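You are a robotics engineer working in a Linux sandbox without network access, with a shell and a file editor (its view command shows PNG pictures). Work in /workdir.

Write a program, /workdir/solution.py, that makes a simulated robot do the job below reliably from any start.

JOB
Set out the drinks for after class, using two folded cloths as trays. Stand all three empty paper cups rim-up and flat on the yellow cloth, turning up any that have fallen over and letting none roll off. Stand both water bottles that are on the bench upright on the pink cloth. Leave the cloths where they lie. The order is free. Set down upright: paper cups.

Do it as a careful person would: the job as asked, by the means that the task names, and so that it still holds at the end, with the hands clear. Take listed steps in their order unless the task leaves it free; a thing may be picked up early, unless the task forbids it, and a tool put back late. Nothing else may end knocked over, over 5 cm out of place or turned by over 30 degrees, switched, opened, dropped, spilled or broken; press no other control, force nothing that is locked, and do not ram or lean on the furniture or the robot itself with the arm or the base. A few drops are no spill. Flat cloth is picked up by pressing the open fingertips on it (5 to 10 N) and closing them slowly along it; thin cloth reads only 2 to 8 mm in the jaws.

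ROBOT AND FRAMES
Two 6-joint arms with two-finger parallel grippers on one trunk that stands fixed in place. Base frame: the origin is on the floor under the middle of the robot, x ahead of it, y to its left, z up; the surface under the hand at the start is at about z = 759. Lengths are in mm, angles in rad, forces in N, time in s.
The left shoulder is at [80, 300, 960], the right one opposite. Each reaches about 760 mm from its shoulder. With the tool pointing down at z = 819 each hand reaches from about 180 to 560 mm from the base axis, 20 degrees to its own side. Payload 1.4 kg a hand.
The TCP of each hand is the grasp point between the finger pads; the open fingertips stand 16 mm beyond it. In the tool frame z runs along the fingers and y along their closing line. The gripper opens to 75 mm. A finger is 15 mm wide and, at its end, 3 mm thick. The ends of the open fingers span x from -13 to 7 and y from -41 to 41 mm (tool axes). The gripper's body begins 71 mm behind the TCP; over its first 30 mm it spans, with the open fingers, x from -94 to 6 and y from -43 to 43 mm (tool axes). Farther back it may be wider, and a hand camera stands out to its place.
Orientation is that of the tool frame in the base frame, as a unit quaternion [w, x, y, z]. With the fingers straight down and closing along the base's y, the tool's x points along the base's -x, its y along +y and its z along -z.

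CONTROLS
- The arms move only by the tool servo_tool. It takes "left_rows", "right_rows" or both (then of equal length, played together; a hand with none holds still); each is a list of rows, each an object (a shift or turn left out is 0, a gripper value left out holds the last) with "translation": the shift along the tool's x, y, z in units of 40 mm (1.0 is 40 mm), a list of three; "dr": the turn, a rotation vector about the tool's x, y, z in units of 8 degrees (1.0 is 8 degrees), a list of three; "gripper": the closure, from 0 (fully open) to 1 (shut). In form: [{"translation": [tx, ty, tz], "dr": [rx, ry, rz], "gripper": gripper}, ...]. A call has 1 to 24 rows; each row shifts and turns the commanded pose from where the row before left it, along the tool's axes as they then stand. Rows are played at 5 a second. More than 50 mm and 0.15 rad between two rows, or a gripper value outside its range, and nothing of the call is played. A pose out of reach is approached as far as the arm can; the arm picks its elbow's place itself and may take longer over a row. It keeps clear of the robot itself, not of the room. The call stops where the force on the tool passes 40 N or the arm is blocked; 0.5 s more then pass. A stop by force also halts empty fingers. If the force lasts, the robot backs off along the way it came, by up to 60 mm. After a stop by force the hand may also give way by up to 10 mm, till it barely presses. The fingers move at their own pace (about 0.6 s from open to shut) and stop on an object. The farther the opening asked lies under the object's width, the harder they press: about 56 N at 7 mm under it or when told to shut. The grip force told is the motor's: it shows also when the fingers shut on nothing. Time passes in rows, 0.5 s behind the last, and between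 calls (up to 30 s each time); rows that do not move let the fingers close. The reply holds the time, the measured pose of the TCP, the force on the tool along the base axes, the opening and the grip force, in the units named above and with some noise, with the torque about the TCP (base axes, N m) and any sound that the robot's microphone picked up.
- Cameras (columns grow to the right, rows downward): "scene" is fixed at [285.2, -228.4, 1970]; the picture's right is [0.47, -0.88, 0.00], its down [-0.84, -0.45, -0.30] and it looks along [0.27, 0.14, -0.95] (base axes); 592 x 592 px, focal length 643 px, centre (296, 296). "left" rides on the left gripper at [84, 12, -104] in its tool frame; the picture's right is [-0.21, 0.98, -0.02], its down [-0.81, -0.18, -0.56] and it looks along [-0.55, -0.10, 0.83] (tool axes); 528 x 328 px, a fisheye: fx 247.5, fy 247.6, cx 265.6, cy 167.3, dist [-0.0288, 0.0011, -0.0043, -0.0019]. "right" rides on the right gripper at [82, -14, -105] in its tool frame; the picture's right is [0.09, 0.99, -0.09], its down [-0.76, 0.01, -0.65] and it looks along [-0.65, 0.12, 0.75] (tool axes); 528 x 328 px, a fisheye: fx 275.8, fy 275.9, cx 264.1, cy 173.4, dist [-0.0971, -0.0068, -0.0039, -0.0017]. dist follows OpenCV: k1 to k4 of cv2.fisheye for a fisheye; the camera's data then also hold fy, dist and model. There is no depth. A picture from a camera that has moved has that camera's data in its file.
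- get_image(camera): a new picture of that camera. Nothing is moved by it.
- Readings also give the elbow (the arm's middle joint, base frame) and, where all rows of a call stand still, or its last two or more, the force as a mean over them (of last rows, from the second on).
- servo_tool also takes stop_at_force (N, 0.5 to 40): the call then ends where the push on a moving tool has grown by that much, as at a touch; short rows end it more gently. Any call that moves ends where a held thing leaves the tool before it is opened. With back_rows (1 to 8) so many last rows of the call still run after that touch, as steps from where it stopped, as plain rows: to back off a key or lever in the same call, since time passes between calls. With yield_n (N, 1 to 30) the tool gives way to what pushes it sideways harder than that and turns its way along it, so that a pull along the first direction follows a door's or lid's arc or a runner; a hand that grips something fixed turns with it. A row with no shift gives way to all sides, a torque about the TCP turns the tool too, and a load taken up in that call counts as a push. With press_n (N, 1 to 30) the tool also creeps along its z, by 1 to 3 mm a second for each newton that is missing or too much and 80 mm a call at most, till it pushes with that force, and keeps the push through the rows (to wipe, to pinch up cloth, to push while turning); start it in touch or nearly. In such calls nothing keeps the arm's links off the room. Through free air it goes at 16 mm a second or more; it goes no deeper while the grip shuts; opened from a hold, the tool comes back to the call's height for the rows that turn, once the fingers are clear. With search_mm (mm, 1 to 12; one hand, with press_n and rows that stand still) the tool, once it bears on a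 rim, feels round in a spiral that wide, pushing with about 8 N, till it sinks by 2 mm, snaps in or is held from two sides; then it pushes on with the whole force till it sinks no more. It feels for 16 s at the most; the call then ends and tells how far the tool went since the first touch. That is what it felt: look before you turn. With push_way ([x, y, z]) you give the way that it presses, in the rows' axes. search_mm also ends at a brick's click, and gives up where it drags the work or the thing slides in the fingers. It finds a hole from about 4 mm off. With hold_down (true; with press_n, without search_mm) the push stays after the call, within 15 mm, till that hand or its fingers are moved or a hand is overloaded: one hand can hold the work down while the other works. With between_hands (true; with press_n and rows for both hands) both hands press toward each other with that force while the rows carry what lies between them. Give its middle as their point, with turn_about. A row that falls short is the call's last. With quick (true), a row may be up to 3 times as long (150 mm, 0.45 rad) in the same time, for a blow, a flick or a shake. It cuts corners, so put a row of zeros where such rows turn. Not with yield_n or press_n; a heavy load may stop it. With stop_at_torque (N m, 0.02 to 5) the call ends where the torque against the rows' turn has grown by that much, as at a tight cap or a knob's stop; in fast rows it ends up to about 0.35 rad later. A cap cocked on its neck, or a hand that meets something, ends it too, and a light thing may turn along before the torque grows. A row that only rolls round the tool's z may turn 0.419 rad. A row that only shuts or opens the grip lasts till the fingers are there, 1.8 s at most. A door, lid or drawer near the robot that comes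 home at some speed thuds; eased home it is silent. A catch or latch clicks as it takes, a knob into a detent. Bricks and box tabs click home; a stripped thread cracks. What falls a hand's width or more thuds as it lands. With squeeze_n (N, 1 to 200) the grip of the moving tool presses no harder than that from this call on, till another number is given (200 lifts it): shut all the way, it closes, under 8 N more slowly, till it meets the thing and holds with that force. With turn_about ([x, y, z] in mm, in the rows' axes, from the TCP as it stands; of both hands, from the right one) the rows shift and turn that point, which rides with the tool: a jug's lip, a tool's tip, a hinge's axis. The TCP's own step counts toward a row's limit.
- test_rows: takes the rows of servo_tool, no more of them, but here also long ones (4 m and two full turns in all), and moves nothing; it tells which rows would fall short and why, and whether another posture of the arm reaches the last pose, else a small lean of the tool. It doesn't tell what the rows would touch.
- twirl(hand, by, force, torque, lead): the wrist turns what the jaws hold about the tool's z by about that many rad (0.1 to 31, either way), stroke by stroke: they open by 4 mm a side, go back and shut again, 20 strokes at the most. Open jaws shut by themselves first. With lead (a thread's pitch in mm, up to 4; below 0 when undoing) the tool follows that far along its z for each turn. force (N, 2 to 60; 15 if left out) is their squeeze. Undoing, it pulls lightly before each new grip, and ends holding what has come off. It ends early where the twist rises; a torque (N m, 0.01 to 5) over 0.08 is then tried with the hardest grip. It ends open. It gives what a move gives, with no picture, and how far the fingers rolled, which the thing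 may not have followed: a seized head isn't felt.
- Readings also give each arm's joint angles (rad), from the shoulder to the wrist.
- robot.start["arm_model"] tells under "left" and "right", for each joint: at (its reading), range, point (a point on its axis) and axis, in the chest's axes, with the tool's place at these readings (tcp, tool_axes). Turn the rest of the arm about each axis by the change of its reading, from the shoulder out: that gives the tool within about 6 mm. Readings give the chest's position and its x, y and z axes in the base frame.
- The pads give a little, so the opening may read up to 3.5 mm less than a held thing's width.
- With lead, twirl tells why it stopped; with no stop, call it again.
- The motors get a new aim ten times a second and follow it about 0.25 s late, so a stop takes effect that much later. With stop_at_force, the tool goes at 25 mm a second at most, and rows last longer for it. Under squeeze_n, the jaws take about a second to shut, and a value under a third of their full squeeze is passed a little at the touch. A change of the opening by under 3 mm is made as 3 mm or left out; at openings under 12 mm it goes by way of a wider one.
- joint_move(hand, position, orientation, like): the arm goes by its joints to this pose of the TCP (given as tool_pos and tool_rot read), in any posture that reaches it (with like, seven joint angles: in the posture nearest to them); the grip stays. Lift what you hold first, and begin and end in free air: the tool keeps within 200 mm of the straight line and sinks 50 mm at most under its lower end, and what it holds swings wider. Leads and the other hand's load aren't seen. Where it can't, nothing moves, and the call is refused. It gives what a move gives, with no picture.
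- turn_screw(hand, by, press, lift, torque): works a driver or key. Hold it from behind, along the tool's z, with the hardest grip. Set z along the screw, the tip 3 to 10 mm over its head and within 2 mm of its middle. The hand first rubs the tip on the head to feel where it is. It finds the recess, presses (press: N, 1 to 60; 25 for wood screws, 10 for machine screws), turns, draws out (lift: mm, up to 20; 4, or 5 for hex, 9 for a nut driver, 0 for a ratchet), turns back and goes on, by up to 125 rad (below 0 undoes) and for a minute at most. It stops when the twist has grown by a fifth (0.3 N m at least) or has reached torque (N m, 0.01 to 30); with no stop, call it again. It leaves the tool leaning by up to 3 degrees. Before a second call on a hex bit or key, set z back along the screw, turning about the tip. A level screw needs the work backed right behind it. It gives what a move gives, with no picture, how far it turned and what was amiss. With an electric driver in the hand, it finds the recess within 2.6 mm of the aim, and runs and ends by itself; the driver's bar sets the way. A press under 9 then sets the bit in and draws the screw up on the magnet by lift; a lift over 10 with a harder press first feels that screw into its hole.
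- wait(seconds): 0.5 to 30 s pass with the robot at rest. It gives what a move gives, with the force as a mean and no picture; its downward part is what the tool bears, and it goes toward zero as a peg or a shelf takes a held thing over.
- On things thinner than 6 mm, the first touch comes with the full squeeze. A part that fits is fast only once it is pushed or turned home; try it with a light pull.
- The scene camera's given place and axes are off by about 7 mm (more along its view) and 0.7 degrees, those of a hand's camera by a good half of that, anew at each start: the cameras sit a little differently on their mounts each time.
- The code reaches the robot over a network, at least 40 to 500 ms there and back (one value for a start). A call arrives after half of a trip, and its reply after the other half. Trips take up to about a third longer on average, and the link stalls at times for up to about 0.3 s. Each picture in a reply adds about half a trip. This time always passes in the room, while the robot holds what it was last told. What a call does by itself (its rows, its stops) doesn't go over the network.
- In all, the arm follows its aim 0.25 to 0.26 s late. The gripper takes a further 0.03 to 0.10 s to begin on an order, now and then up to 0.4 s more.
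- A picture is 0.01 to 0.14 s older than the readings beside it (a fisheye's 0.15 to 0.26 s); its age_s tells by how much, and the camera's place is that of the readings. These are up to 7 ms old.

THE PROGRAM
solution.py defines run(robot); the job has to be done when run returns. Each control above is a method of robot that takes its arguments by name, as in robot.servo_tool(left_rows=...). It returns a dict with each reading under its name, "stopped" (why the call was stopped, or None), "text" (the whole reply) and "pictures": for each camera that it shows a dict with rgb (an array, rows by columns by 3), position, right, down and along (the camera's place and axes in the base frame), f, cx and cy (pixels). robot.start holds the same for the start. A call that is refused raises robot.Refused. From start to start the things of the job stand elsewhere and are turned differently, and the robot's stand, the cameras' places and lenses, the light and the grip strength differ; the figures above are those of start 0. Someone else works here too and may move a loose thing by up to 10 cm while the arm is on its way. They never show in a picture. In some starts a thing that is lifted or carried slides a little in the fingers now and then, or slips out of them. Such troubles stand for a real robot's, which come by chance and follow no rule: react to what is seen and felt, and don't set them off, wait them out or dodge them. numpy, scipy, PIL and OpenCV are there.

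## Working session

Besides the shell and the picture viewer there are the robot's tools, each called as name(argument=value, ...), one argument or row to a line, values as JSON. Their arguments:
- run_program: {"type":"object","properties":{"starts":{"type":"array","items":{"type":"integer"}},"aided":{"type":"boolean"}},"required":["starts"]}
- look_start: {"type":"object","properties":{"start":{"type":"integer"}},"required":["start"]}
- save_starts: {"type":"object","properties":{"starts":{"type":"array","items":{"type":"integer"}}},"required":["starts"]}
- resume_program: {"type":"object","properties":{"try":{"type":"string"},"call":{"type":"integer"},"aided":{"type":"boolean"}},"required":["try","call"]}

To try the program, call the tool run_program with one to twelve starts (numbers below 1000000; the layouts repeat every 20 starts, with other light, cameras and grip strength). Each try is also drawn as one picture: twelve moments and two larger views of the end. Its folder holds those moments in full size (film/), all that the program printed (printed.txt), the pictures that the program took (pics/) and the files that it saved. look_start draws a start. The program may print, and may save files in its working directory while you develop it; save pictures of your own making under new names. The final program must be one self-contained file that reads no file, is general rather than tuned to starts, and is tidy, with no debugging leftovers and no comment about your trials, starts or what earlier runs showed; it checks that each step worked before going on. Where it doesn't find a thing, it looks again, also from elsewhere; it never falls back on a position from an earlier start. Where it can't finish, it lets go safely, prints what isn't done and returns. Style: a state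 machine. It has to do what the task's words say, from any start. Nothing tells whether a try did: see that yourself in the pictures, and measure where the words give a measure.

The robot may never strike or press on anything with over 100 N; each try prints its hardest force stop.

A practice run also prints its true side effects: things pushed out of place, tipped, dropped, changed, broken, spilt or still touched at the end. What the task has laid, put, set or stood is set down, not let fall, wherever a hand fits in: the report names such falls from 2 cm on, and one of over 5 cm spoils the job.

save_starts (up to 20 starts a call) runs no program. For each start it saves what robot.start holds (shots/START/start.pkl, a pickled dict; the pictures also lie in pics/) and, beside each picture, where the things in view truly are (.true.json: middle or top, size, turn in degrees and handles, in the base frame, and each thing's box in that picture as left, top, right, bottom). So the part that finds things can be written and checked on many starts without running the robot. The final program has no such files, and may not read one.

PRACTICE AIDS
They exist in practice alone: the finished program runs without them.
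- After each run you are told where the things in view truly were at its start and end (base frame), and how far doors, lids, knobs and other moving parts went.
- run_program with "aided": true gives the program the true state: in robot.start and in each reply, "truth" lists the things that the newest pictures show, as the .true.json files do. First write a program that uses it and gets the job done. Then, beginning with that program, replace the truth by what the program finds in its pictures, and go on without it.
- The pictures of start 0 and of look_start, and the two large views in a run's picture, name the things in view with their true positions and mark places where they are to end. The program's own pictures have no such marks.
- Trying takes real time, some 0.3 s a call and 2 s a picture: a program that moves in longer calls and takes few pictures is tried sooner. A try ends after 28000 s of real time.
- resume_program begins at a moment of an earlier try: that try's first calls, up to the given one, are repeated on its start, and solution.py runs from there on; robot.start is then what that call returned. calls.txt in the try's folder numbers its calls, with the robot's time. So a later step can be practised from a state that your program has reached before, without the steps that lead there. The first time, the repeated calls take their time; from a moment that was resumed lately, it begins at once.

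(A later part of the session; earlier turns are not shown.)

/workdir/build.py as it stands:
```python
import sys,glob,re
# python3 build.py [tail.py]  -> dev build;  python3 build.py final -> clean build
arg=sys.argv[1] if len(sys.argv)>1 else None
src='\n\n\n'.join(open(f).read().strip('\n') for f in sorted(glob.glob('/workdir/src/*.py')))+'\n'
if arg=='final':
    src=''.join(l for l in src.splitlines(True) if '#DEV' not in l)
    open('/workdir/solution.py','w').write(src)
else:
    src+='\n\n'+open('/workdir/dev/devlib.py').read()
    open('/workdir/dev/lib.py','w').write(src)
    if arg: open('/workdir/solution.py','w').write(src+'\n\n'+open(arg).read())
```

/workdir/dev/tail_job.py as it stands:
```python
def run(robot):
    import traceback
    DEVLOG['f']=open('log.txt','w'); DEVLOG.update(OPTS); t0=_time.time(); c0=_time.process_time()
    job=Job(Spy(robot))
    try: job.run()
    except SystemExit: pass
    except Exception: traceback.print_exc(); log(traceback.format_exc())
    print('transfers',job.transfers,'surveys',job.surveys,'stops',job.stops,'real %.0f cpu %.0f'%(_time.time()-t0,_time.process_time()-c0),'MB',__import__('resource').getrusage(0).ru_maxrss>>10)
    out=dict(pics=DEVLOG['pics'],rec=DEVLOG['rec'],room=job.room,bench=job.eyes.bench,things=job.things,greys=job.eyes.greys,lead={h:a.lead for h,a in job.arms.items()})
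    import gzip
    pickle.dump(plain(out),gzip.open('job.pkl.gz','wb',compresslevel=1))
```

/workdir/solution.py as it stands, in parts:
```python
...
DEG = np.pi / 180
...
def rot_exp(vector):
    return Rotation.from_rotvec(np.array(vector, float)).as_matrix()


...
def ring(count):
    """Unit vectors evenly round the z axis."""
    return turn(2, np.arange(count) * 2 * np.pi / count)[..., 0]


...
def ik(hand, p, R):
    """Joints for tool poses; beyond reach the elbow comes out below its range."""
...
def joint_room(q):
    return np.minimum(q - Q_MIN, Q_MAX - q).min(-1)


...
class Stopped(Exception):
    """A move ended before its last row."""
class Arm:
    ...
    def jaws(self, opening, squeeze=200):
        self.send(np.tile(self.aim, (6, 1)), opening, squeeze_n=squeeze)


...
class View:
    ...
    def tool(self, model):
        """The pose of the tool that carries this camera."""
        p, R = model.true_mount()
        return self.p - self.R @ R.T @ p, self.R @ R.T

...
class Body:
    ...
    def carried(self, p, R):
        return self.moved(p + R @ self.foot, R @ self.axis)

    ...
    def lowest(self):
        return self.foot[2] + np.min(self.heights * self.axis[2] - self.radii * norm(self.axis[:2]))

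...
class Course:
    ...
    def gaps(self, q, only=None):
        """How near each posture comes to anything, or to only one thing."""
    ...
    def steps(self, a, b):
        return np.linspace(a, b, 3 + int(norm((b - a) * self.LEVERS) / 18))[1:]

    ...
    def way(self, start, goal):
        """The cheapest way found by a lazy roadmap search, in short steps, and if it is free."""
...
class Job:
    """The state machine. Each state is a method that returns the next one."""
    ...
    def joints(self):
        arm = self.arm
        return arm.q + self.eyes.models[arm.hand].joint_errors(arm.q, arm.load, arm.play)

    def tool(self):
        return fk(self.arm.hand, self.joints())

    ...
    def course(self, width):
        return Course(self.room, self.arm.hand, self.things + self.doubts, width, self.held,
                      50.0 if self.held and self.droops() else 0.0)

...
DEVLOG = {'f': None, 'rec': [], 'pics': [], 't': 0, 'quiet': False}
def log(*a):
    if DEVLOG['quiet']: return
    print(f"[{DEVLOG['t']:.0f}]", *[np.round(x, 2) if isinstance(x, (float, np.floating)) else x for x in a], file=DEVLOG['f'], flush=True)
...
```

```bash
cd /workdir; python3 dev/sum.py '017*' | cut -c1-170
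```

```text
## 017_start203
[8] == survey
[108] T bottle left cap [644 80 876] [-0. -0. 1.] -> [472 383 888] up
[183] T bottle right cap [535 -231 876] [-0. -0. 1.] -> [560. -75. 876] up
[218] NOTE shifted cup [509.94 -319.88 809.64] [1.08 -6.71 -0.61]
[243] T bottle left cap [558 -75 877 ] [-0.01 -0.01 1. ] -> [415 312 888] up
[302] T cup left foot [710 15 809] [0.72 -0.68 0.14] -> [590. 150. 810] [-0. -0.99 0.12]
carry ERR [ 4.  3. -3.] tilt 82  look 22
[340] carry cup [-0.16 -0.47 0.61] 0.22 tilt 82.0 low 0.08 share 0.43 0.43 like 0.75 carry ERR [-2. -1.  2.] tilt 82 [359] T cup right rim [593 149 809] [0.01 -0.99 0.14]
[412] T cup right rim [657 -146 825] [-0.01 -0. 1. ] -> [473 -60 836] up
[456] T cup right rim [511 -326 809] [-0.21 -0.97 0.14] -> [371 -36 836] up
[510] == survey
## 017_start206
[8] == survey
[117] T cup left rim [503 -245 905] [0.69 0.43 0.58] -> [562 325 832] up
[196] T bottle right cap [420 -298 868] [0.01 -0. 1. ] -> [350 -121 880] up
[242] let_go bottle [-6.12 9.73 -0.96] 2.32 tilt 2.59 low 5.76 share 0.81 0.81 like 0.84  look 11
[248] T bottle left cap [612 61 868] [-0. 0. 1.] -> [364. -28 880] up
[304] T cup left rim [689 103 821] [-0. -0.01 1. ] -> [460 358 832] up
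[356] T cup left rim [559 -188 820] [0.01 0. 1. ] -> [480. 255 832] up
[409] == survey
## 017_start207
[9] == survey
[137] T bottle left cap [622 10 868] up -> [470 331 880] up
[225] T bottle right cap [710 -312 868] [0.02 0. 1. ] -> [500. 60. 868] up
[298] T bottle left cap [501 57 868] [0. -0. 1.] -> [395 381. 879] up
[369] T cup right rim [613 -164 813] [-0.01 0. 1. ] -> [467 -237 823] up
[428] T cup right rim [740 -239 813] up -> [471 -129 824] up
[494] T cup right rim [677 -122 799 ] [0.57 -0.81 0.14] -> [381 -187 824] up
[561] == survey
## 017_start208
[9] == survey
[138] T cup right rim [742 -29 818 ] [-0.01 -0. 1. ] -> [367 -66 830. ] up
[197] lift cup [8.86 -6.75 -0.97] 2.04 tilt 83.15 low -0.76 share 0.8 0.8 like 0.85 lift ERR [1. 2. 1.] tilt 83 [197] NOTE shifted cup [776.19 -113.99 795.7 ] [8.86 -6.75
[228] T cup left rim [625 139 795] [-0.81 0.57 0.12] -> [441 3.6 830. ] up
carry ERR [-0.  3.  6.] tilt 0 withdraw ERR [0. 3. 4.] tilt 0  look 12
[301] T bottle right cap [729 -228 866] [-0. -0. 1.] -> [560. 0. 866] up
[373] T bottle left cap [726 114 866] [-0. -0. 1.] -> [569 349 878] up
[445] T bottle left cap [557 2.15 867] [0. 0.01 1. ] -> [479 340 878] up
[517] T cup right foot [785 -120 794] [0.61 0.78 0.12] -> [590. 0. 796] [0.5 0.86 0.11]
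[576] let_go cup [-6.69 3.52 -3.17] 0.87 tilt 83.43 low -0.22 share 0.75 0.75 like 0.66 let_go ERR [1. 3. 2.] tilt 83  look 35
[585] T cup left rim [584 3.62 795] [0.48 0.87 0.11] -> [340 32 829 ] up
[628] carry cup [-2.19 -6.9 1.31] 4.95 tilt 4.88 low 43.89 share 0.73 0.73 like 0.7 carry ERR [1. 2. 2.] tilt 5  look 40
[657] == survey
## 017_start210
[8] == survey
[106] T cup right rim [625 -134 807] [-0.82 0.55 0.13] -> [470 -55 833] up
[171] T cup left rim [709 226 808 ] [-0.33 0.93 0.15] -> [473 49 833] up
[221] T cup left rim [677 31 822] [-0. 0. 1.] -> [380 3.5 833] up
[270] T bottle left cap [720 136 877] [-0.01 -0. 1. ] -> [455 209 888] up
let_go ERR [1. 5. 0.] tilt 1  look 23
[317] T bottle right cap [699 -184 876] [-0.01 -0. 1. ] -> [590. 90. 877] up
[366] T bottle left cap [591 89 877] [-0.01 -0.01 1. ] -> [379 258 888] up
[416] == survey
## 017_start211
[8] == survey
[118] T cup left rim [619 286 790] [-0.28 0.95 0.14] -> [525 380 818] up
[192] T bottle right cap [527 -68 858] [-0. -0. 1.] -> [401 51 870 ] up
[220] lift cup [-14.79 -1.77 -1.84] 1.04 tilt 82.73 low -2.88 share 0.74 0.74 like 0.94 lift ERR [ 0.  1. -0.] tilt 83 [220] NOTE shifted cup [438.12 -79.89 789.46] [-14.
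let_go ERR [-1.  0.  6.] tilt 3  look 11
[248] T cup left rim [626. 37 806 ] [-0.01 -0. 1. ] -> [420 383 818] up
[300] T cup right rim [423 -81 787] [-0.98 -0.14 0.13] -> [575. -45. 806] up
[355] T cup left rim [577 -45 807. ] [-0. 0.01 1. ] -> [479 474 818] up
[412] T bottle left cap [669 134 858] [-0. -0. 1.] -> [473 106 870 ] up
carry ERR [-8.  3.  3.] tilt 2 [467] == survey
## 017_start214
[9] == survey
[132] T cup left rim [685 257 814] [-0.01 0. 1. ] -> [434 79 825] up
[210] T bottle left cap [658 181 861] up -> [476 300 873] up
[272] T bottle right cap [676 -181 862. ] [0.01 -0.02 1. ] -> [365. -75. 861] up
[306] lift cup [-11.61 1.65 -2.94] 4.96 tilt 1.75 low -0.41 share 0.57 0.73 like 0.89 lift ERR [-1. -0. -1.] tilt 2 [306] NOTE shifted cup [649.04 -245.1 817.06] [-11.61 
[339] T bottle left cap [366 -75 861] [-0.01 -0.01 1. ] -> [401 348 873] up
[408] T cup right rim [672 -47 814] [-0.01 -0. 1. ] -> [526 25 825] up
[465] T cup right rim [637 -243 814] [-0.01 -0.03 1. ] -> [438 -28 825] up
[523] == survey
## 017_start215
[8] == survey
[123] T cup left rim [481 149 796] [-0.8 0.59 0.12] -> [291 26 832] up
[206] T bottle left cap [596 65 867] [-0. -0. 1.] -> [370 412 879] up
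carry ERR [ 4. -3.  4.] tilt 0  look 10
let_go ERR [ 4. -2.  3.] tilt 0  look 11
withdraw ERR [ 4. -2.  2.] tilt 0 [270] T bottle right cap [501 -167 867] [0. -0.01 1. ] -> [485. 15. 867] up
reach ERR [ 5. -2.  2.] tilt 0 reach ERR [ 5. -2.  2.] tilt 0 lift ERR [ 5. -2.  2.] tilt 0 withdraw ERR [ 5. -2.  2.] tilt 0 [336] T bottle left cap [486 11 869] [-0. -0
reach ERR [ 4. -3.  1.] tilt 0 reach ERR [ 5. -2.  1.] tilt 0 lift ERR [ 5. -2.  1.] tilt 0 carry ERR [ 3. -1. -4.] tilt 2  look 22
carry ERR [ 5. -2.  2.] tilt 0 [400] T cup right rim [637 -69 821] [-0. -0. 1.] -> [385 -13 832] up
reach ERR [ 4. -3.  2.] tilt 1 reach ERR [ 4. -3.  2.] tilt 1 lift ERR [ 4. -3.  2.] tilt 1 carry ERR [ 5. -2.  3.] tilt 3 carry ERR [ 4. -1.  3.] tilt 3 withdraw ERR [ 4
reach ERR [ 4. -2.  2.] tilt 1 reach ERR [ 4. -2.  2.] tilt 1 lift ERR [-3. -6.  2.] tilt 83  look 34
lift ERR [ 4. -2.  2.] tilt 1 carry ERR [ 4. -2.  2.] tilt 1 carry ERR [ 5. -1.  3.] tilt 3 [530] T cup right rim [426 -210. 796] [0.49 0.86 0.12] -> [302 -73 832] up
reach ERR [ 4. -3.  2.] tilt 1 reach ERR [ 4. -2.  2.] tilt 1 lift ERR [ 4. -2.  2.] tilt 1 carry ERR [ 4. -2.  2.] tilt 1 carry ERR [ 4. -1.  3.] tilt 3 [586] == survey
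## 017_start217
[8] == survey
[107] T cup left rim [659 22 814] [-0.01 -0. 1. ] -> [328 4.23 826] up
[172] T cup left rim [547 -72 798] [0.02 0.99 0.14] -> [397 88. 826] up
[222] T cup left rim [545 396 798] [-0.96 0.23 0.14] -> [432 -12 826] up
[273] T bottle left cap [629 336 865] [0. -0.01 1. ] -> [372 403 877] up
[279] reach cup [-5.83 8.86 -4.95] 10.61 tilt 10.34 low 4.76 share 0.66 0.76 like 0.63 reach ERR [-4.  9. -4.] tilt 1 [283] reach cup [-5.91 8.7 -4.85] 10.53 tilt 10.27 l
[367] T bottle left cap [545 34 866] [0.01 -0.03 1. ] -> [287. 433 877] up
carry ERR [ 4. -3.  2.] tilt 1  look 34
[399] carry cup [-5.92 8.96 -5.14] 10.7 tilt 10.43 low 4.53 share 0.66 0.75 like 0.63 carry ERR [-4.  9. -4.] tilt 1 let_go ERR [ 4. -2.  3.] tilt 3  look 35
[416] == survey
## 017_start219
[8] == survey
[110] T bottle left cap [753 157 875] [-0. -0. 1.] -> [582 336 887] up
[178] T bottle right cap [716 -281 875] [-0. -0.01 1. ] -> [485. 75. 875] up
[209] lift cup [-11.7 -3.59 -0.46] 2.54 tilt 82.43 low -1.0 share 0.81 0.81 like 0.94 
[209] NOTE shifted cup [623.79 -310.49 807.7 ] [-11.7 -3.59 -0.46]
[236] T bottle left cap [483 77 876 ] up -> [494 360 887] up
[287] T cup left rim [676 79 807] [-0.94 -0.32 0.14] -> [378 -5.97 834] up
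[343] T cup right rim [701 -40 823] [-0.01 -0. 1. ] -> [463 -70 834] up
[390] T cup right rim [612 -314 807] [-0.84 -0.53 0.13] -> [365 -110 835 ] up
[443] == survey
```

View /workdir/runs/017_start214/film.png

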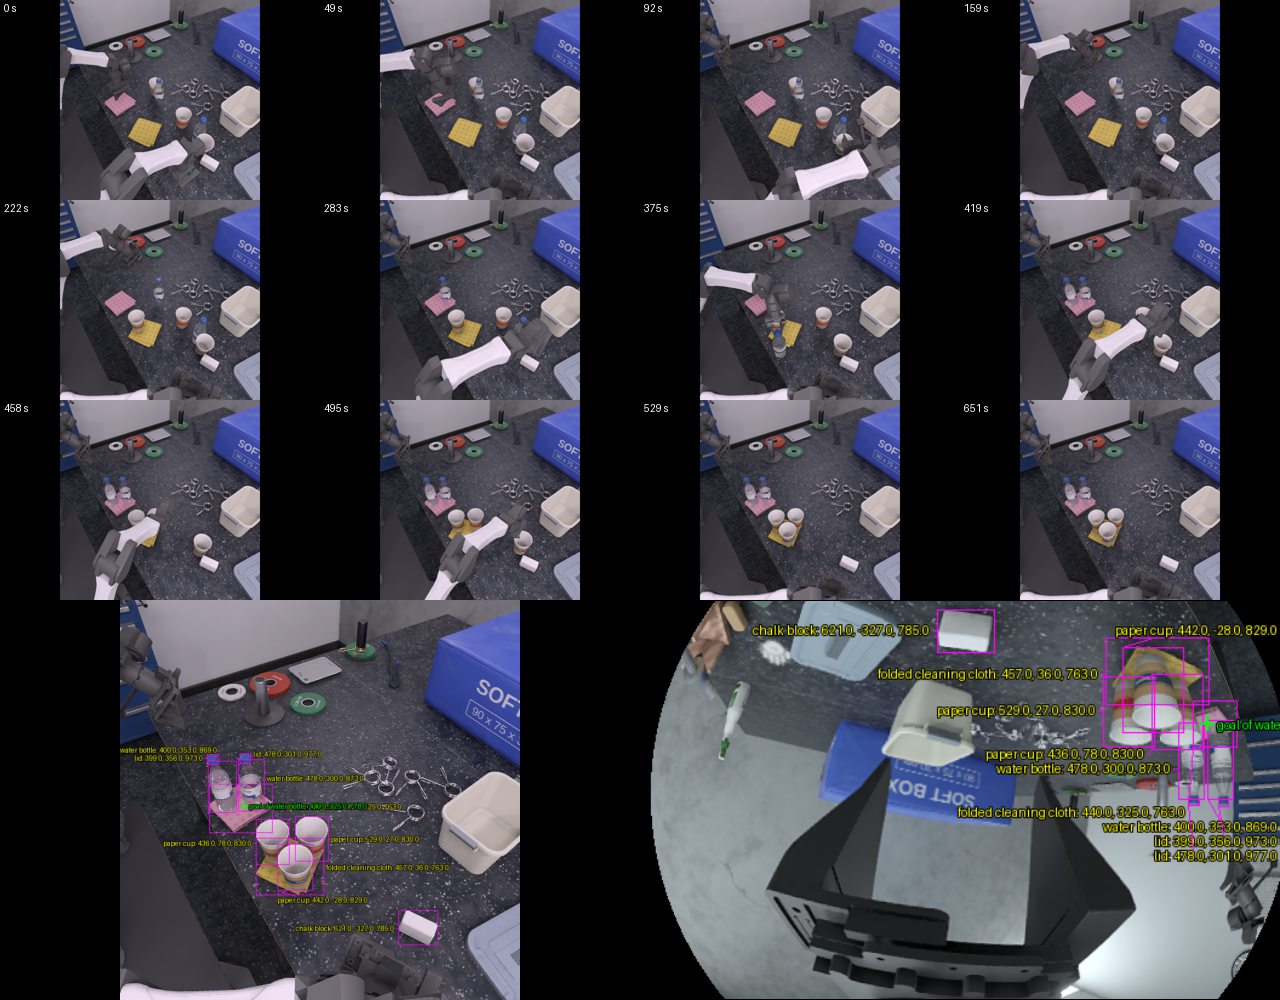

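```bash
cd /workdir && cat > dev/tail_drop.py <<'EOF'
_travel = Job.travel
def _dropping(self, course, way):
    D = DEVLOG
    if D.get('drop') and D['state'] == 'carry' and self.held and not D.get('dropped'):
        rs = D.setdefault('rs', np.random.RandomState(int(self.eyes.first[0].rgb.sum()) % 100000))
        kind = D.setdefault('kind', 'bottle' if rs.rand() < D['drop'] else 'cup')
        if self.held.NAME == kind:
            D['dropped'] = True
            k = max(1, int(len(way) * rs.uniform(0.05, 0.8)))
            _travel(self, course, way[:k])
            p, R = self.tool()
            if kind == 'bottle' and rs.rand() < D.get('tip', 0):
                for _ in range(60):
                    Rn = rot_exp(0.36 * ring(24)[rs.randint(24)]) @ R; q = ik(self.arm.hand, p, Rn)
                    if joint_room(q) > 0.1 and course.gaps(q[None])[0] > 3:
                        _travel(self, course, course.steps(self.joints(), q)); break
            t = self.held.carried(*self.tool())
            print('DROP', kind, t.middle.round(), 'low', round(t.lowest() - self.room.z), 'tilt', round(t.tilt / DEG)); log('NOTE DROP', kind, t.middle)
            self.arm.jaws(self.transfer.pick.grip.release); self.arm.jaws(0)
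            raise Stopped('dropped on purpose')
    _travel(self, course, way)
Job.travel = _dropping
EOF
cat dev/tail_drop.py dev/tail_job.py > dev/tail_jobdrop.py && python3 build.py dev/tail_jobdrop.py && echo "OPTS=dict(snap=0,limit=18,stock=1,drop=0.7,tip=0.7)" >> solution.py
```

```text
(no output)
```

run_program(
  starts=[300,301,302,304,305,307,310,311,314,317],
  aided=true,
)

```text
start 300: the program ran to its end; ended at 869 s after 581 calls; force stops 0; side effects: none; picture: runs/018_start300/film.png
truly, at the start (base frame, mm): paper cup middle [582.0, -20.0, 816.0], turned 87.0 degrees; folded cleaning cloth middle [460.0, 22.0, 768.0]; paper cup middle [634.0, -396.0, 798.0], turned 18.0 degrees; paper cup middle [653.0, -93.0, 813.0], turned 178.0 degrees; water bottle middle [601.0, 50.0, 865.0], turned 80.0 degrees; folded cleaning cloth middle [520.0, 257.0, 768.0]; water bottle middle [650.0, -276.0, 865.0], turned 143.0 degrees; chalk block middle [556.0, -451.0, 778.0], turned -48.0 degrees; lid middle [650.0, -276.0, 968.0], turned 143.0 degrees; lid middle [601.0, 50.0, 968.0], turned 80.0 degrees; silver collar handle middle [787.0, 176.0, 781.0], turned to -0.0 degrees (shut 0.0, open 42.0); spring collar middle [783.0, 197.0, 776.0], turned 139.0 degrees
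truly, at the end (base frame, mm): paper cup middle [412.0, 32.0, 828.0], turned 117.0 degrees; folded cleaning cloth middle [461.0, 23.0, 767.0]; paper cup middle [502.0, -34.0, 826.0], turned 56.0 degrees; paper cup middle [512.0, 74.0, 828.0], turned -135.0 degrees; water bottle middle [509.0, 297.0, 877.0], turned 103.0 degrees; folded cleaning cloth middle [520.0, 257.0, 767.0]; water bottle middle [533.0, 207.0, 873.0], turned -16.0 degrees; lid middle [509.0, 291.0, 981.0], turned 103.0 degrees; lid middle [534.0, 201.0, 976.0], turned -16.0 degrees; chalk block middle [555.0, -452.0, 778.0], turned -48.0 degrees
truly, parts that move: silver collar handle turns from 0 (shut) to 42 (open) degrees: -0 at the start, -0 to -0 on the way, -0 at the end; silver collar handle turns from 0 (shut) to 42 (open) degrees: -0 at the start, -0 to -0 on the way, -0 at the end; silver collar handle turns from 0 (shut) to 42 (open) degrees: -0 at the start, -0 to -0 on the way, -0 at the end; silver collar handle turns from 0 (shut) to 42 (open) degrees: 0 at the start, 0 to 0 on the way, 0 at the end; cream box front latch turns from 0 (shut) to 100 (open) degrees: 30 at the start, 30 to 30 on the way, 30 at the end; silver collar handle turns from 0 (shut) to 42 (open) degrees: -0 at the start, -0 to -0 on the way, -0 at the end; grey lid handle slides from 0 (shut) to 12 (open) mm: -0 at the start, -0 to -0 on the way, -0 at the end
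DROP cup [572. -12. 854.] low 41 tilt 1
The step 'carry' broke off: dropped on purpose
The step 'carry' broke off: stopped in row 9 (right hand): the held thing left the tool; the commanded pose is now the measured one
Done: 3 of 3 cups stand on the yellow cloth.
Done: 2 of 2 bottles stand on the pink cloth.
END [('b', 3.1, 17), ('b', 3.4, 14), ('c', 1.5, 3), ('c', 1.1, -2), ('c', 2.0, 1)]
transfers 8 surveys 4 stops 2 real 1095 cpu 119 MB 281

start 301: the program ran to its end; ended at 534 s after 350 calls; force stops 0; side effects: none; picture: runs/018_start301/film.png
truly, at the start (base frame, mm): paper cup middle [545.0, 320.0, 800.0], turned 73.0 degrees; folded cleaning cloth middle [384.0, 350.0, 770.0]; paper cup middle [567.0, -121.0, 800.0], turned 76.0 degrees; paper cup middle [694.0, 39.0, 819.0], turned 77.0 degrees; water bottle middle [627.0, 261.0, 867.0], turned 13.0 degrees; folded cleaning cloth middle [438.0, -28.0, 770.0]; water bottle middle [681.0, -143.0, 867.0], turned -138.0 degrees; chalk block middle [626.0, -353.0, 781.0], turned 0.0 degrees; lid middle [681.0, -143.0, 971.0], turned -138.0 degrees; plate post middle [644.0, 759.0, 846.0], turned -43.0 degrees
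truly, at the end (base frame, mm): paper cup middle [337.0, 342.0, 833.0], turned -172.0 degrees; folded cleaning cloth middle [385.0, 350.0, 769.0]; paper cup middle [424.0, 408.0, 833.0], turned -166.0 degrees; paper cup middle [438.0, 300.0, 833.0], turned 152.0 degrees; water bottle middle [417.0, 10.0, 879.0], turned -57.0 degrees; folded cleaning cloth middle [438.0, -28.0, 769.0]; water bottle middle [464.0, -72.0, 875.0], turned -113.0 degrees; lid middle [463.0, -76.0, 979.0], turned -113.0 degrees; chalk block middle [626.0, -353.0, 781.0], turned 0.0 degrees; lid middle [415.0, 12.0, 982.0], turned -57.0 degrees
truly, parts that move: silver collar handle turns from 0 (shut) to 42 (open) degrees: -0 at the start, -0 to -0 on the way, -0 at the end; silver collar handle turns from 0 (shut) to 42 (open) degrees: -0 at the start, -0 to -0 on the way, -0 at the end; silver collar handle turns from 0 (shut) to 42 (open) degrees: 0 at the start, 0 to 0 on the way, 0 at the end; cream box front latch turns from 0 (shut) to 100 (open) degrees: 30 at the start, 30 to 30 on the way, 30 at the end; silver collar handle turns from 0 (shut) to 42 (open) degrees: -0 at the start, -0 to -0 on the way, -0 at the end; silver collar handle turns from 0 (shut) to 42 (open) degrees: -0 at the start, -0 to -0 on the way, -0 at the end; grey lid handle slides from 0 (shut) to 12 (open) mm: -0 at the start, -0 to -0 on the way, -0 at the end
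DROP cup [528. 329. 836.] low 33 tilt 80
The step 'carry' broke off: dropped on purpose
Done: 3 of 3 cups stand on the yellow cloth.
Done: 2 of 2 bottles stand on the pink cloth.
END [('c', 1.7, 3), ('c', 2.1, -3), ('c', 2.6, -1), ('b', 2.6, 13), ('b', 1.1, 18)]
transfers 5 surveys 2 stops 1 real 660 cpu 52 MB 274

start 302: the program ran to its end; ended at 895 s after 538 calls; force stops 0; side effects: none; picture: runs/018_start302/film.png
truly, at the start (base frame, mm): paper cup middle [675.0, 181.0, 793.0], turned 8.0 degrees; folded cleaning cloth middle [438.0, 408.0, 765.0]; paper cup middle [614.0, -279.0, 793.0], turned 48.0 degrees; paper cup middle [602.0, -5.0, 813.0], turned -2.0 degrees; water bottle middle [562.0, 224.0, 862.0], turned 84.0 degrees; folded cleaning cloth middle [444.0, 2.0, 765.0]; water bottle middle [504.0, -176.0, 862.0], turned 46.0 degrees; chalk block middle [479.0, -420.0, 786.0], turned 5.0 degrees; lid middle [504.0, -176.0, 966.0], turned 46.0 degrees; lid middle [562.0, 224.0, 966.0], turned 84.0 degrees; cream box front latch middle [755.0, -149.0, 908.0], turned to 30.0 degrees (shut 0.0, open 100.0); grey lid handle middle [761.0, -483.0, 773.0], slid to -0.0 (shut 0.0, open 12.0); box lid middle [761.0, -483.0, 767.0], turned -40.0 degrees; silver collar handle middle [801.0, 167.0, 779.0], turned to -0.0 degrees (shut 0.0, open 42.0); spring collar middle [799.0, 188.0, 773.0], turned 132.0 degrees; sponge middle [579.0, -696.0, 772.0]
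truly, at the end (base frame, mm): paper cup middle [469.0, 377.0, 829.0], turned 51.0 degrees; folded cleaning cloth middle [438.0, 408.0, 764.0]; paper cup middle [368.0, 416.0, 827.0], turned 140.0 degrees; paper cup middle [443.0, 481.0, 827.0], turned 30.0 degrees; water bottle middle [460.0, 42.0, 876.0], turned -2.0 degrees; folded cleaning cloth middle [444.0, 2.0, 764.0]; water bottle middle [421.0, -40.0, 871.0], turned 96.0 degrees; chalk block middle [479.0, -420.0, 786.0], turned 5.0 degrees; lid middle [423.0, -41.0, 974.0], turned 96.0 degrees; lid middle [462.0, 43.0, 979.0], turned -2.0 degrees
truly, parts that move: cream box front latch turns from 0 (shut) to 100 (open) degrees: 30 at the start, 30 to 30 on the way, 30 at the end; grey lid handle slides from 0 (shut) to 12 (open) mm: -0 at the start, -0 to -0 on the way, -0 at the end; silver collar handle turns from 0 (shut) to 42 (open) degrees: -0 at the start, -0 to -0 on the way, -0 at the end; silver collar handle turns from 0 (shut) to 42 (open) degrees: -0 at the start, -0 to -0 on the way, -0 at the end; silver collar handle turns from 0 (shut) to 42 (open) degrees: -0 at the start, -0 to -0 on the way, -0 at the end; silver collar handle turns from 0 (shut) to 42 (open) degrees: -0 at the start, -0 to -0 on the way, -0 at the end; silver collar handle turns from 0 (shut) to 42 (open) degrees: 0 at the start, 0 to 0 on the way, 0 at the end
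DROP bottle [555. 235. 906.] low 37 tilt 20
The step 'carry' broke off: dropped on purpose
Done: 3 of 3 cups stand on the yellow cloth.
Done: 2 of 2 bottles stand on the pink cloth.
END [('c', 1.2, -1), ('b', 1.4, 16), ('c', 1.7, 4), ('b', 0.9, 15), ('c', 0.3, 7)]
transfers 8 surveys 3 stops 1 real 1220 cpu 125 MB 281

start 304: the program ran to its end; ended at 871 s after 495 calls; force stops 0; side effects: none; picture: runs/018_start304/film.png
truly, at the start (base frame, mm): paper cup middle [532.0, 184.0, 808.0], turned -98.0 degrees; folded cleaning cloth middle [405.0, -23.0, 777.0]; paper cup middle [741.0, -182.0, 807.0], turned -137.0 degrees; paper cup middle [658.0, -15.0, 821.0], turned 168.0 degrees; water bottle middle [633.0, 156.0, 874.0], turned 84.0 degrees; folded cleaning cloth middle [472.0, 404.0, 777.0]; water bottle middle [660.0, -120.0, 874.0], turned -3.0 degrees; chalk block middle [616.0, -280.0, 788.0], turned 44.0 degrees; lid middle [633.0, 156.0, 978.0], turned 84.0 degrees; lid middle [660.0, -120.0, 978.0], turned -3.0 degrees; silver collar handle middle [789.0, 260.0, 790.0], turned to -0.0 degrees (shut 0.0, open 42.0); spring collar middle [784.0, 281.0, 785.0], turned 139.0 degrees; sponge middle [653.0, -646.0, 784.0]
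truly, at the end (base frame, mm): paper cup middle [335.0, -3.0, 836.0], turned -57.0 degrees; folded cleaning cloth middle [406.0, -23.0, 776.0]; paper cup middle [433.0, 38.0, 837.0], turned 164.0 degrees; paper cup middle [408.0, -77.0, 837.0], turned 171.0 degrees; water bottle middle [454.0, 442.0, 887.0], turned 115.0 degrees; folded cleaning cloth middle [472.0, 404.0, 776.0]; water bottle middle [493.0, 361.0, 883.0], turned -132.0 degrees; lid middle [452.0, 439.0, 990.0], turned 115.0 degrees; lid middle [489.0, 358.0, 986.0], turned -132.0 degrees; chalk block middle [616.0, -280.0, 788.0], turned 44.0 degrees
truly, parts that move: silver collar handle turns from 0 (shut) to 42 (open) degrees: -0 at the start, -0 to -0 on the way, -0 at the end; silver collar handle turns from 0 (shut) to 42 (open) degrees: -0 at the start, -0 to -0 on the way, -0 at the end; silver collar handle turns from 0 (shut) to 42 (open) degrees: -0 at the start, -0 to -0 on the way, -0 at the end; silver collar handle turns from 0 (shut) to 42 (open) degrees: 0 at the start, 0 to 0 on the way, 0 at the end; silver collar handle turns from 0 (shut) to 42 (open) degrees: -0 at the start, -0 to -0 on the way, -0 at the end; cream box front latch turns from 0 (shut) to 100 (open) degrees: 30 at the start, 30 to 30 on the way, 30 at the end; grey lid handle slides from 0 (shut) to 12 (open) mm: -0 at the start, -0 to -0 on the way, -0 at the end; silver collar handle turns from 0 (shut) to 42 (open) degrees: -0 at the start, -0 to -0 on the way, -0 at the end
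DROP bottle [573. -66. 970.] low 90 tilt 20
The step 'carry' broke off: dropped on purpose
Done: 3 of 3 cups stand on the yellow cloth.
Done: 2 of 2 bottles stand on the pink cloth.
END [('c', 1.3, 0), ('c', 1.8, -3), ('b', 2.9, 12), ('b', 2.1, 15), ('c', 1.0, 1)]
transfers 7 surveys 3 stops 1 real 1146 cpu 129 MB 284

start 305: the program ran to its end; ended at 982 s after 572 calls; force stops 0; side effects: none; picture: runs/018_start305/film.png
truly, at the start (base frame, mm): paper cup middle [696.0, -5.0, 790.0], turned -9.0 degrees; folded cleaning cloth middle [335.0, -134.0, 763.0]; paper cup middle [454.0, -131.0, 806.0], turned -129.0 degrees; paper cup middle [639.0, -152.0, 806.0], turned -147.0 degrees; water bottle middle [588.0, 17.0, 860.0], turned -73.0 degrees; folded cleaning cloth middle [407.0, 342.0, 763.0]; water bottle middle [501.0, -204.0, 860.0], turned -126.0 degrees; lid middle [501.0, -204.0, 963.0], turned -126.0 degrees; chalk block middle [548.0, -444.0, 796.0], turned -9.0 degrees; lid middle [588.0, 17.0, 963.0], turned -73.0 degrees; cream box front latch middle [803.0, -257.0, 905.0], turned to 30.0 degrees (shut 0.0, open 100.0); sponge middle [537.0, -685.0, 769.0]; silver collar handle middle [781.0, 144.0, 776.0], turned to -0.0 degrees (shut 0.0, open 42.0); spring collar middle [778.0, 165.0, 770.0], turned 137.0 degrees
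truly, at the end (base frame, mm): paper cup middle [377.0, -146.0, 820.0], turned 146.0 degrees; folded cleaning cloth middle [335.0, -133.0, 761.0]; paper cup middle [276.0, -174.0, 819.0], turned -113.0 degrees; paper cup middle [307.0, -70.0, 820.0], turned -53.0 degrees; water bottle middle [424.0, 293.0, 872.0], turned -45.0 degrees; folded cleaning cloth middle [408.0, 342.0, 761.0]; water bottle middle [390.0, 381.0, 868.0], turned -17.0 degrees; lid middle [387.0, 383.0, 971.0], turned -17.0 degrees; lid middle [426.0, 292.0, 976.0], turned -45.0 degrees; chalk block middle [548.0, -444.0, 796.0], turned -9.0 degrees
truly, parts that move: cream box front latch turns from 0 (shut) to 100 (open) degrees: 30 at the start, 30 to 30 on the way, 30 at the end; silver collar handle turns from 0 (shut) to 42 (open) degrees: -0 at the start, -0 to -0 on the way, -0 at the end; silver collar handle turns from 0 (shut) to 42 (open) degrees: -0 at the start, -0 to -0 on the way, -0 at the end; silver collar handle turns from 0 (shut) to 42 (open) degrees: -0 at the start, -0 to -0 on the way, -0 at the end; silver collar handle turns from 0 (shut) to 42 (open) degrees: -0 at the start, -0 to -0 on the way, -0 at the end; silver collar handle turns from 0 (shut) to 42 (open) degrees: 0 at the start, 0 to 0 on the way, 0 at the end; grey lid handle slides from 0 (shut) to 12 (open) mm: -0 at the start, -0 to -0 on the way, -0 at the end; silver collar handle turns from 0 (shut) to 42 (open) degrees: -0 at the start, -0 to -0 on the way, -0 at the end
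DROP bottle [525. 269. 926.] low 62 tilt 20
The step 'carry' broke off: dropped on purpose
Done: 3 of 3 cups stand on the yellow cloth.
Done: 2 of 2 bottles stand on the pink cloth.
END [('b', 1.3, 12), ('c', 2.4, 2), ('b', 2.1, 16), ('c', 0.9, 1), ('c', 1.1, 8)]
transfers 9 surveys 3 stops 1 real 1322 cpu 145 MB 282

start 307: the program ran to its end; ended at 766 s after 486 calls; force stops 0; side effects: none; picture: runs/018_start307/film.png
truly, at the start (base frame, mm): paper cup middle [677.0, -124.0, 798.0], turned 23.0 degrees; folded cleaning cloth middle [444.0, -172.0, 769.0]; paper cup middle [741.0, -241.0, 812.0], turned 17.0 degrees; paper cup middle [613.0, -166.0, 812.0], turned 87.0 degrees; water bottle middle [622.0, 9.0, 866.0], turned 178.0 degrees; folded cleaning cloth middle [434.0, 355.0, 769.0]; water bottle middle [712.0, -314.0, 866.0], turned 94.0 degrees; chalk block middle [585.0, -382.0, 779.0], turned -29.0 degrees; lid middle [712.0, -314.0, 969.0], turned 94.0 degrees; lid middle [622.0, 9.0, 969.0], turned 178.0 degrees; cream box front latch middle [773.0, -337.0, 912.0], turned to 30.0 degrees (shut 0.0, open 100.0)
truly, at the end (base frame, mm): paper cup middle [405.0, -144.0, 826.0], turned 26.0 degrees; folded cleaning cloth middle [445.0, -171.0, 768.0]; paper cup middle [512.0, -148.0, 827.0], turned -1.0 degrees; paper cup middle [458.0, -239.0, 825.0], turned 88.0 degrees; water bottle middle [470.0, 328.0, 879.0], turned -147.0 degrees; folded cleaning cloth middle [434.0, 355.0, 768.0]; water bottle middle [393.0, 385.0, 874.0], turned -141.0 degrees; lid middle [387.0, 387.0, 977.0], turned -141.0 degrees; lid middle [469.0, 328.0, 983.0], turned -147.0 degrees; chalk block middle [585.0, -382.0,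 779.0], turned -29.0 degrees
truly, parts that move: cream box front latch turns from 0 (shut) to 100 (open) degrees: 30 at the start, 30 to 30 on the way, 30 at the end; silver collar handle turns from 0 (shut) to 42 (open) degrees: -0 at the start, -0 to -0 on the way, -0 at the end; silver collar handle turns from 0 (shut) to 42 (open) degrees: -0 at the start, -0 to -0 on the way, -0 at the end; silver collar handle turns from 0 (shut) to 42 (open) degrees: -0 at the start, -0 to -0 on the way, -0 at the end; silver collar handle turns from 0 (shut) to 42 (open) degrees: -0 at the start, -0 to -0 on the way, -0 at the end; grey lid handle slides from 0 (shut) to 12 (open) mm: -0 at the start, -0 to -0 on the way, -0 at the end; silver collar handle turns from 0 (shut) to 42 (open) degrees: 0 at the start, 0 to 0 on the way, 0 at the end; silver collar handle turns from 0 (shut) to 42 (open) degrees: -0 at the start, -0 to -0 on the way, -0 at the end
DROP bottle [589. 180. 927.] low 58 tilt 1
The step 'carry' broke off: dropped on purpose
Done: 3 of 3 cups stand on the yellow cloth.
Done: 2 of 2 bottles stand on the pink cloth.
END [('b', 0.6, 15), ('c', 2.5, 3), ('b', 2.9, 15), ('c', 1.1, -1), ('c', 1.9, 4)]
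transfers 7 surveys 3 stops 1 real 1011 cpu 74 MB 282

start 310: the program ran to its end; ended at 635 s after 441 calls; force stops 0; side effects: water tipped; water was dropped, not set down; picture: runs/018_start310/film.png
truly, at the start (base frame, mm): paper cup middle [711.0, 223.0, 808.0], turned 8.0 degrees; folded cleaning cloth middle [448.0, -15.0, 779.0]; paper cup middle [625.0, -138.0, 807.0], turned -120.0 degrees; paper cup middle [678.0, 28.0, 823.0], turned -55.0 degrees; water bottle middle [721.0, 134.0, 876.0], turned -76.0 degrees; folded cleaning cloth middle [418.0, 233.0, 779.0]; water bottle middle [698.0, -188.0, 876.0], turned -95.0 degrees; chalk block middle [685.0, -342.0, 790.0], turned 14.0 degrees; lid middle [698.0, -188.0, 980.0], turned -95.0 degrees; lid middle [721.0, 134.0, 980.0], turned -76.0 degrees; cream box front latch middle [820.0, -175.0, 922.0], turned to 30.0 degrees (shut 0.0, open 100.0)
truly, at the end (base frame, mm): paper cup middle [475.0, 48.0, 837.0], turned -137.0 degrees; folded cleaning cloth middle [449.0, -16.0, 778.0]; paper cup middle [465.0, -61.0, 839.0], turned -146.0 degrees; paper cup middle [382.0, 1.0, 837.0], turned -111.0 degrees; water bottle middle [709.0, 166.0, 802.0], turned 25.0 degrees; folded cleaning cloth middle [418.0, 233.0, 778.0]; water bottle middle [459.0, 205.0, 884.0], turned -50.0 degrees; lid middle [463.0, 202.0, 988.0], turned -50.0 degrees
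truly, parts that move: cream box front latch turns from 0 (shut) to 100 (open) degrees: 30 at the start, 30 to 30 on the way, 30 at the end; silver collar handle turns from 0 (shut) to 42 (open) degrees: -0 at the start, -0 to -0 on the way, -0 at the end; silver collar handle turns from 0 (shut) to 42 (open) degrees: -0 at the start, -0 to -0 on the way, -0 at the end; silver collar handle turns from 0 (shut) to 42 (open) degrees: -0 at the start, -0 to -0 on the way, -0 at the end; grey lid handle slides from 0 (shut) to 12 (open) mm: -0 at the start, -0 to -0 on the way, -0 at the end; silver collar handle turns from 0 (shut) to 42 (open) degrees: -0 at the start, -0 to -0 on the way, -0 at the end; silver collar handle turns from 0 (shut) to 42 (open) degrees: 0 at the start, 0 to 0 on the way, 0 at the end
DROP bottle [559. 205. 961.] low 79 tilt 20
The step 'carry' broke off: dropped on purpose
Done: 3 of 3 cups stand on the yellow cloth.
NOT done: 1 of 2 bottles stand on the pink cloth.
END [('c', 1.4, 4), ('c', 1.2, 1), ('c', 1.8, 3), ('b', 90.3, -107), ('b', 3.2, 17)]
transfers 6 surveys 3 stops 1 real 815 cpu 66 MB 279

start 311: the program ran to its end; ended at 965 s after 702 calls; force stops 0; side effects: none; picture: runs/018_start311/film.png
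truly, at the start (base frame, mm): paper cup middle [620.0, 285.0, 789.0], turned -16.0 degrees; folded cleaning cloth middle [463.0, 407.0, 760.0]; paper cup middle [438.0, -82.0, 789.0], turned -82.0 degrees; paper cup middle [626.0, 36.0, 806.0], turned 87.0 degrees; water bottle middle [670.0, 133.0, 857.0], turned -73.0 degrees; folded cleaning cloth middle [439.0, 78.0, 760.0]; water bottle middle [527.0, -71.0, 857.0], turned -65.0 degrees; lid middle [527.0, -71.0, 961.0], turned -65.0 degrees; chalk block middle [673.0, -239.0, 771.0], turned -19.0 degrees; lid middle [670.0, 133.0, 961.0], turned -73.0 degrees; silver collar handle middle [829.0, 305.0, 773.0], turned to -0.0 degrees (shut 0.0, open 42.0); spring collar middle [822.0, 325.0, 768.0], turned 145.0 degrees
truly, at the end (base frame, mm): paper cup middle [532.0, 378.0, 821.0], turned -91.0 degrees; folded cleaning cloth middle [463.0, 407.0, 759.0]; paper cup middle [481.0, 474.0, 821.0], turned 161.0 degrees; paper cup middle [425.0, 381.0, 820.0], turned 145.0 degrees; water bottle middle [475.0, 105.0, 870.0], turned -108.0 degrees; folded cleaning cloth middle [439.0, 78.0, 759.0]; water bottle middle [401.0, 50.0, 865.0], turned 7.0 degrees; lid middle [472.0, 106.0, 974.0], turned -108.0 degrees; lid middle [397.0, 47.0, 969.0], turned 7.0 degrees
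truly, parts that move: silver collar handle turns from 0 (shut) to 42 (open) degrees: -0 at the start, -0 to -0 on the way, -0 at the end; silver collar handle turns from 0 (shut) to 42 (open) degrees: -0 at the start, -0 to -0 on the way, -0 at the end; silver collar handle turns from 0 (shut) to 42 (open) degrees: -0 at the start, -0 to -0 on the way, -0 at the end; cream box front latch turns from 0 (shut) to 100 (open) degrees: 30 at the start, 30 to 30 on the way, 30 at the end; silver collar handle turns from 0 (shut) to 42 (open) degrees: -0 at the start, -0 to -0 on the way, -0 at the end; silver collar handle turns from 0 (shut) to 42 (open) degrees: 0 at the start, 0 to 0 on the way, 0 at the end
DROP bottle [560. -84. 902.] low 39 tilt 19
The step 'carry' broke off: dropped on purpose
The step 'carry' broke off: stopped in row 6 (left hand): the held thing left the tool; the commanded pose is now the measured one
Done: 3 of 3 cups stand on the yellow cloth.
Done: 2 of 2 bottles stand on the pink cloth.
END [('c', 0.8, -4), ('b', 2.7, 19), ('c', 1.6, 7), ('c', 1.3, 1), ('b', 2.1, 13)]
transfers 11 surveys 4 stops 2 real 1143 cpu 110 MB 278

start 314: the program ran to its end; ended at 902 s after 535 calls; force stops 0; side effects: none; picture: runs/018_start314/film.png
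truly, at the start (base frame, mm): paper cup middle [686.0, 258.0, 814.0], turned -100.0 degrees; folded cleaning cloth middle [457.0, 36.0, 764.0]; paper cup middle [650.0, -244.0, 818.0], turned -76.0 degrees; paper cup middle [673.0, -47.0, 814.0], turned 130.0 degrees; water bottle middle [659.0, 183.0, 861.0], turned -84.0 degrees; folded cleaning cloth middle [440.0, 325.0, 764.0]; water bottle middle [678.0, -182.0, 861.0], turned -71.0 degrees; chalk block middle [627.0, -325.0, 785.0], turned 23.0 degrees; lid middle [659.0, 183.0, 965.0], turned -84.0 degrees; lid middle [678.0, -182.0, 965.0], turned -71.0 degrees; cream box front latch middle [840.0, -239.0, 907.0], turned to 30.0 degrees (shut 0.0, open 100.0)
truly, at the end (base frame, mm): paper cup middle [430.0, 73.0, 829.0], turned -146.0 degrees; folded cleaning cloth middle [457.0, 36.0, 763.0]; paper cup middle [529.0, 26.0, 829.0], turned -44.0 degrees; paper cup middle [441.0, -31.0, 829.0], turned 154.0 degrees; water bottle middle [463.0, 361.0, 874.0], turned -120.0 degrees; folded cleaning cloth middle [440.0, 325.0, 763.0]; water bottle middle [407.0, 290.0, 869.0], turned 14.0 degrees; lid middle [462.0, 360.0, 977.0], turned -120.0 degrees; lid middle [404.0, 288.0, 973.0], turned 14.0 degrees; chalk block middle [623.0, -326.0, 785.0], turned 24.0 degrees
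truly, parts that move: cream box front latch turns from 0 (shut) to 100 (open) degrees: 30 at the start, 30 to 30 on the way, 30 at the end; silver collar handle turns from 0 (shut) to 42 (open) degrees: -0 at the start, -0 to -0 on the way, -0 at the end; silver collar handle turns from 0 (shut) to 42 (open) degrees: -0 at the start, -0 to -0 on the way, -0 at the end; silver collar handle turns from 0 (shut) to 42 (open) degrees: -0 at the start, -0 to -0 on the way, -0 at the end; grey lid handle slides from 0 (shut) to 12 (open) mm: -0 at the start, -0 to -0 on the way, -0 at the end; silver collar handle turns from 0 (shut) to 42 (open) degrees: 0 at the start, 0 to 0 on the way, 0 at the end; silver collar handle turns from 0 (shut) to 42 (open) degrees: -0 at the start, -0 to -0 on the way, -0 at the end
DROP bottle [532. 276. 920.] low 58 tilt 1
The step 'carry' broke off: dropped on purpose
Done: 3 of 3 cups stand on the yellow cloth.
Done: 2 of 2 bottles stand on the pink cloth.
END [('c', 1.2, 5), ('b', 0.7, 15), ('b', 2.0, 16), ('c', 1.0, -1), ('c', 1.5, 3)]
transfers 8 surveys 3 stops 1 real 1073 cpu 79 MB 279

start 317: the program ran to its end; ended at 620 s after 382 calls; force stops 0; side effects: the hand isn't clear of water; picture: runs/018_start317/film.png
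truly, at the start (base frame, mm): paper cup middle [544.0, 397.0, 797.0], turned 81.0 degrees; folded cleaning cloth middle [370.0, 24.0, 767.0]; paper cup middle [546.0, -72.0, 797.0], turned -158.0 degrees; paper cup middle [658.0, 22.0, 814.0], turned 60.0 degrees; water bottle middle [628.0, 337.0, 864.0], turned 43.0 degrees; folded cleaning cloth middle [327.0, 419.0, 767.0]; water bottle middle [517.0, -167.0, 864.0], turned 180.0 degrees; lid middle [517.0, -167.0, 967.0], turned 180.0 degrees; chalk block middle [642.0, -232.0, 777.0], turned 31.0 degrees; plate post middle [575.0, 775.0, 842.0], turned -67.0 degrees; sponge middle [653.0, -579.0, 774.0]; cream box front latch middle [777.0, -189.0, 910.0], turned to 30.0 degrees (shut 0.0, open 100.0); lid middle [628.0, 337.0, 967.0], turned 43.0 degrees
truly, at the end (base frame, mm): paper cup middle [430.0, -15.0, 829.0], turned 132.0 degrees; folded cleaning cloth middle [370.0, 23.0, 766.0]; paper cup middle [398.0, 90.0, 830.0], turned 112.0 degrees; paper cup middle [325.0, 9.0, 829.0], turned 0.0 degrees; water bottle middle [289.0, 433.0, 876.0], turned 5.0 degrees; folded cleaning cloth middle [327.0, 419.0, 766.0]; water bottle middle [374.0, 403.0, 872.0], turned -37.0 degrees; lid middle [292.0, 433.0, 980.0], turned 5.0 degrees; lid middle [378.0, 400.0, 975.0], turned -37.0 degrees
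truly, parts that move: cream box front latch turns from 0 (shut) to 100 (open) degrees: 30 at the start, 30 to 30 on the way, 30 at the end; silver collar handle turns from 0 (shut) to 42 (open) degrees: -0 at the start, -0 to -0 on the way, -0 at the end; silver collar handle turns from 0 (shut) to 42 (open) degrees: -0 at the start, -0 to -0 on the way, -0 at the end; silver collar handle turns from 0 (shut) to 42 (open) degrees: 0 at the start, 0 to 0 on the way, 0 at the end; silver collar handle turns from 0 (shut) to 42 (open) degrees: -0 at the start, -0 to -0 on the way, -0 at the end; silver collar handle turns from 0 (shut) to 42 (open) degrees: -0 at the start, -0 to -0 on the way, -0 at the end
DROP bottle [623. 380. 924.] low 54 tilt 22
The step 'carry' broke off: dropped on purpose
The step 'let_go' broke off: out of reach
The step 'retire' broke off: out of reach
The step 'retire' broke off: out of reach
The step 'retire' broke off: out of reach
The step 'retire' broke off: out of reach
The step 'retire' broke off: out of reach
The step 'retire' broke off: out of reach
The step 'retire' broke off: out of reach
The step 'retire' broke off: out of reach
The step 'retire' broke off: out of reach
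The step 'retire' broke off: out of reach
The step 'retire' broke off: out of reach
The step 'retire' broke off: out of reach
The step 'retire' broke off: out of reach
The step 'retire' broke off: out of reach
The step 'retire' broke off: out of reach
The step 'retire' broke off: out of reach
Done: 3 of 3 cups stand on the yellow cloth.
Done: 2 of 2 bottles stand on the pink cloth.
END [('c', 0.7, 2), ('c', 1.6, -1), ('c', 1.2, -2), ('b', 2.6, 18), ('b', 0.5, 20)]
transfers 6 surveys 2 stops 18 real 797 cpu 63 MB 278
```

```bash
cd /workdir; grep -v "locate\|again\|vs truth" runs/018_start317/log.txt | sed -e 's/  */ /g' | grep -n "" | sed -n '/TRANSFER/h;${x;p}' ; grep -v "locate\|again\|vs truth" runs/018_start317/log.txt | sed -e 's/  */ /g' | tail -82 | head -32 | cut -c1-420
```

```text
157:[543] TRANSFER bottle left body [626.65 260.12 790.77] [-0.55 -0.83 0.01] -> [286.85 433.99 876.8 ] [0. 0. 1.] z in thing [-0.91 0. -0.42] 1.15
[569] load 1.28
[571] glide [3.4 0. 4.5] rot [ 0.1 -0.9 0.2] q [-0.1 1.01 0.98 0.75 0.32 -1.12]
[571] load 0.51
[572] glide [-0.9 -0.9 -0.9] rot [-0.3 0.2 0.1] q [-0.1 1.01 0.98 0.77 0.31 -1.12]
[572] load 0.3
[574] glide [-1.4 0.6 -1.6] rot [0.2 0.3 0.2] q [-0.11 1.01 0.97 0.79 0.32 -1.12]
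[574] look 30
[574] == carry
[574] way 61 2 22052.68 [34.57 27.03] 23.34
[585] look 31
[585] == set_down
[592] glide [ 0.5 -2.1 -0.3] [-0.9 -0.6 -1.8] rot [ 0.3 -0.2 0.1] q [ 1.28 0.33 2.49 0.58 -1.1 -1.31]
[593] glide [-0.3 -0.2 1. ] rot [-0.4 -0.4 0.2] q [ 1.27 0.37 2.49 0.55 -1.1 -1.31]
[593] down [ 0.44 -0.94 1.01]
[595] unloaded [ 0.57 -0.62 0.99]
[595] == let_go
[599] reply: None ["left hand out of reach, approached as far as the arm can: row 3 (row 3: the arm would meet the robot's body; short by 6.0 mm and 0.0 rad)"]
[599] == recover
[599] == retire
[599] way 193 2 6310.99 [ 0.65 100.51] 0.65
[600] reply: None ["left hand out of reach, approached as far as the arm can: row 1 (row 1: the arm would meet the robot's body; short by 4.0 mm and 0.017 rad)"]
[600] == recover
[600] == retire
[600] way 193 2 6310.99 [ 0.65 100.51] 0.65
[601] reply: None ["left hand out of reach, approached as far as the arm can: row 1 (row 1: the arm would meet the robot's body; short by 4.0 mm and 0.017 rad)"]
[601] == recover
[601] == retire
[601] way 193 2 6310.99 [ 0.65 100.51] 0.65
[602] reply: None ["left hand out of reach, approached as far as the arm can: row 1 (row 1: the arm would meet the robot's body; short by 3.0 mm and 0.017 rad)"]
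[602] == recover
[602] == retire
[602] way 193 2 6310.99 [ 0.65 100.51] 0.65
```

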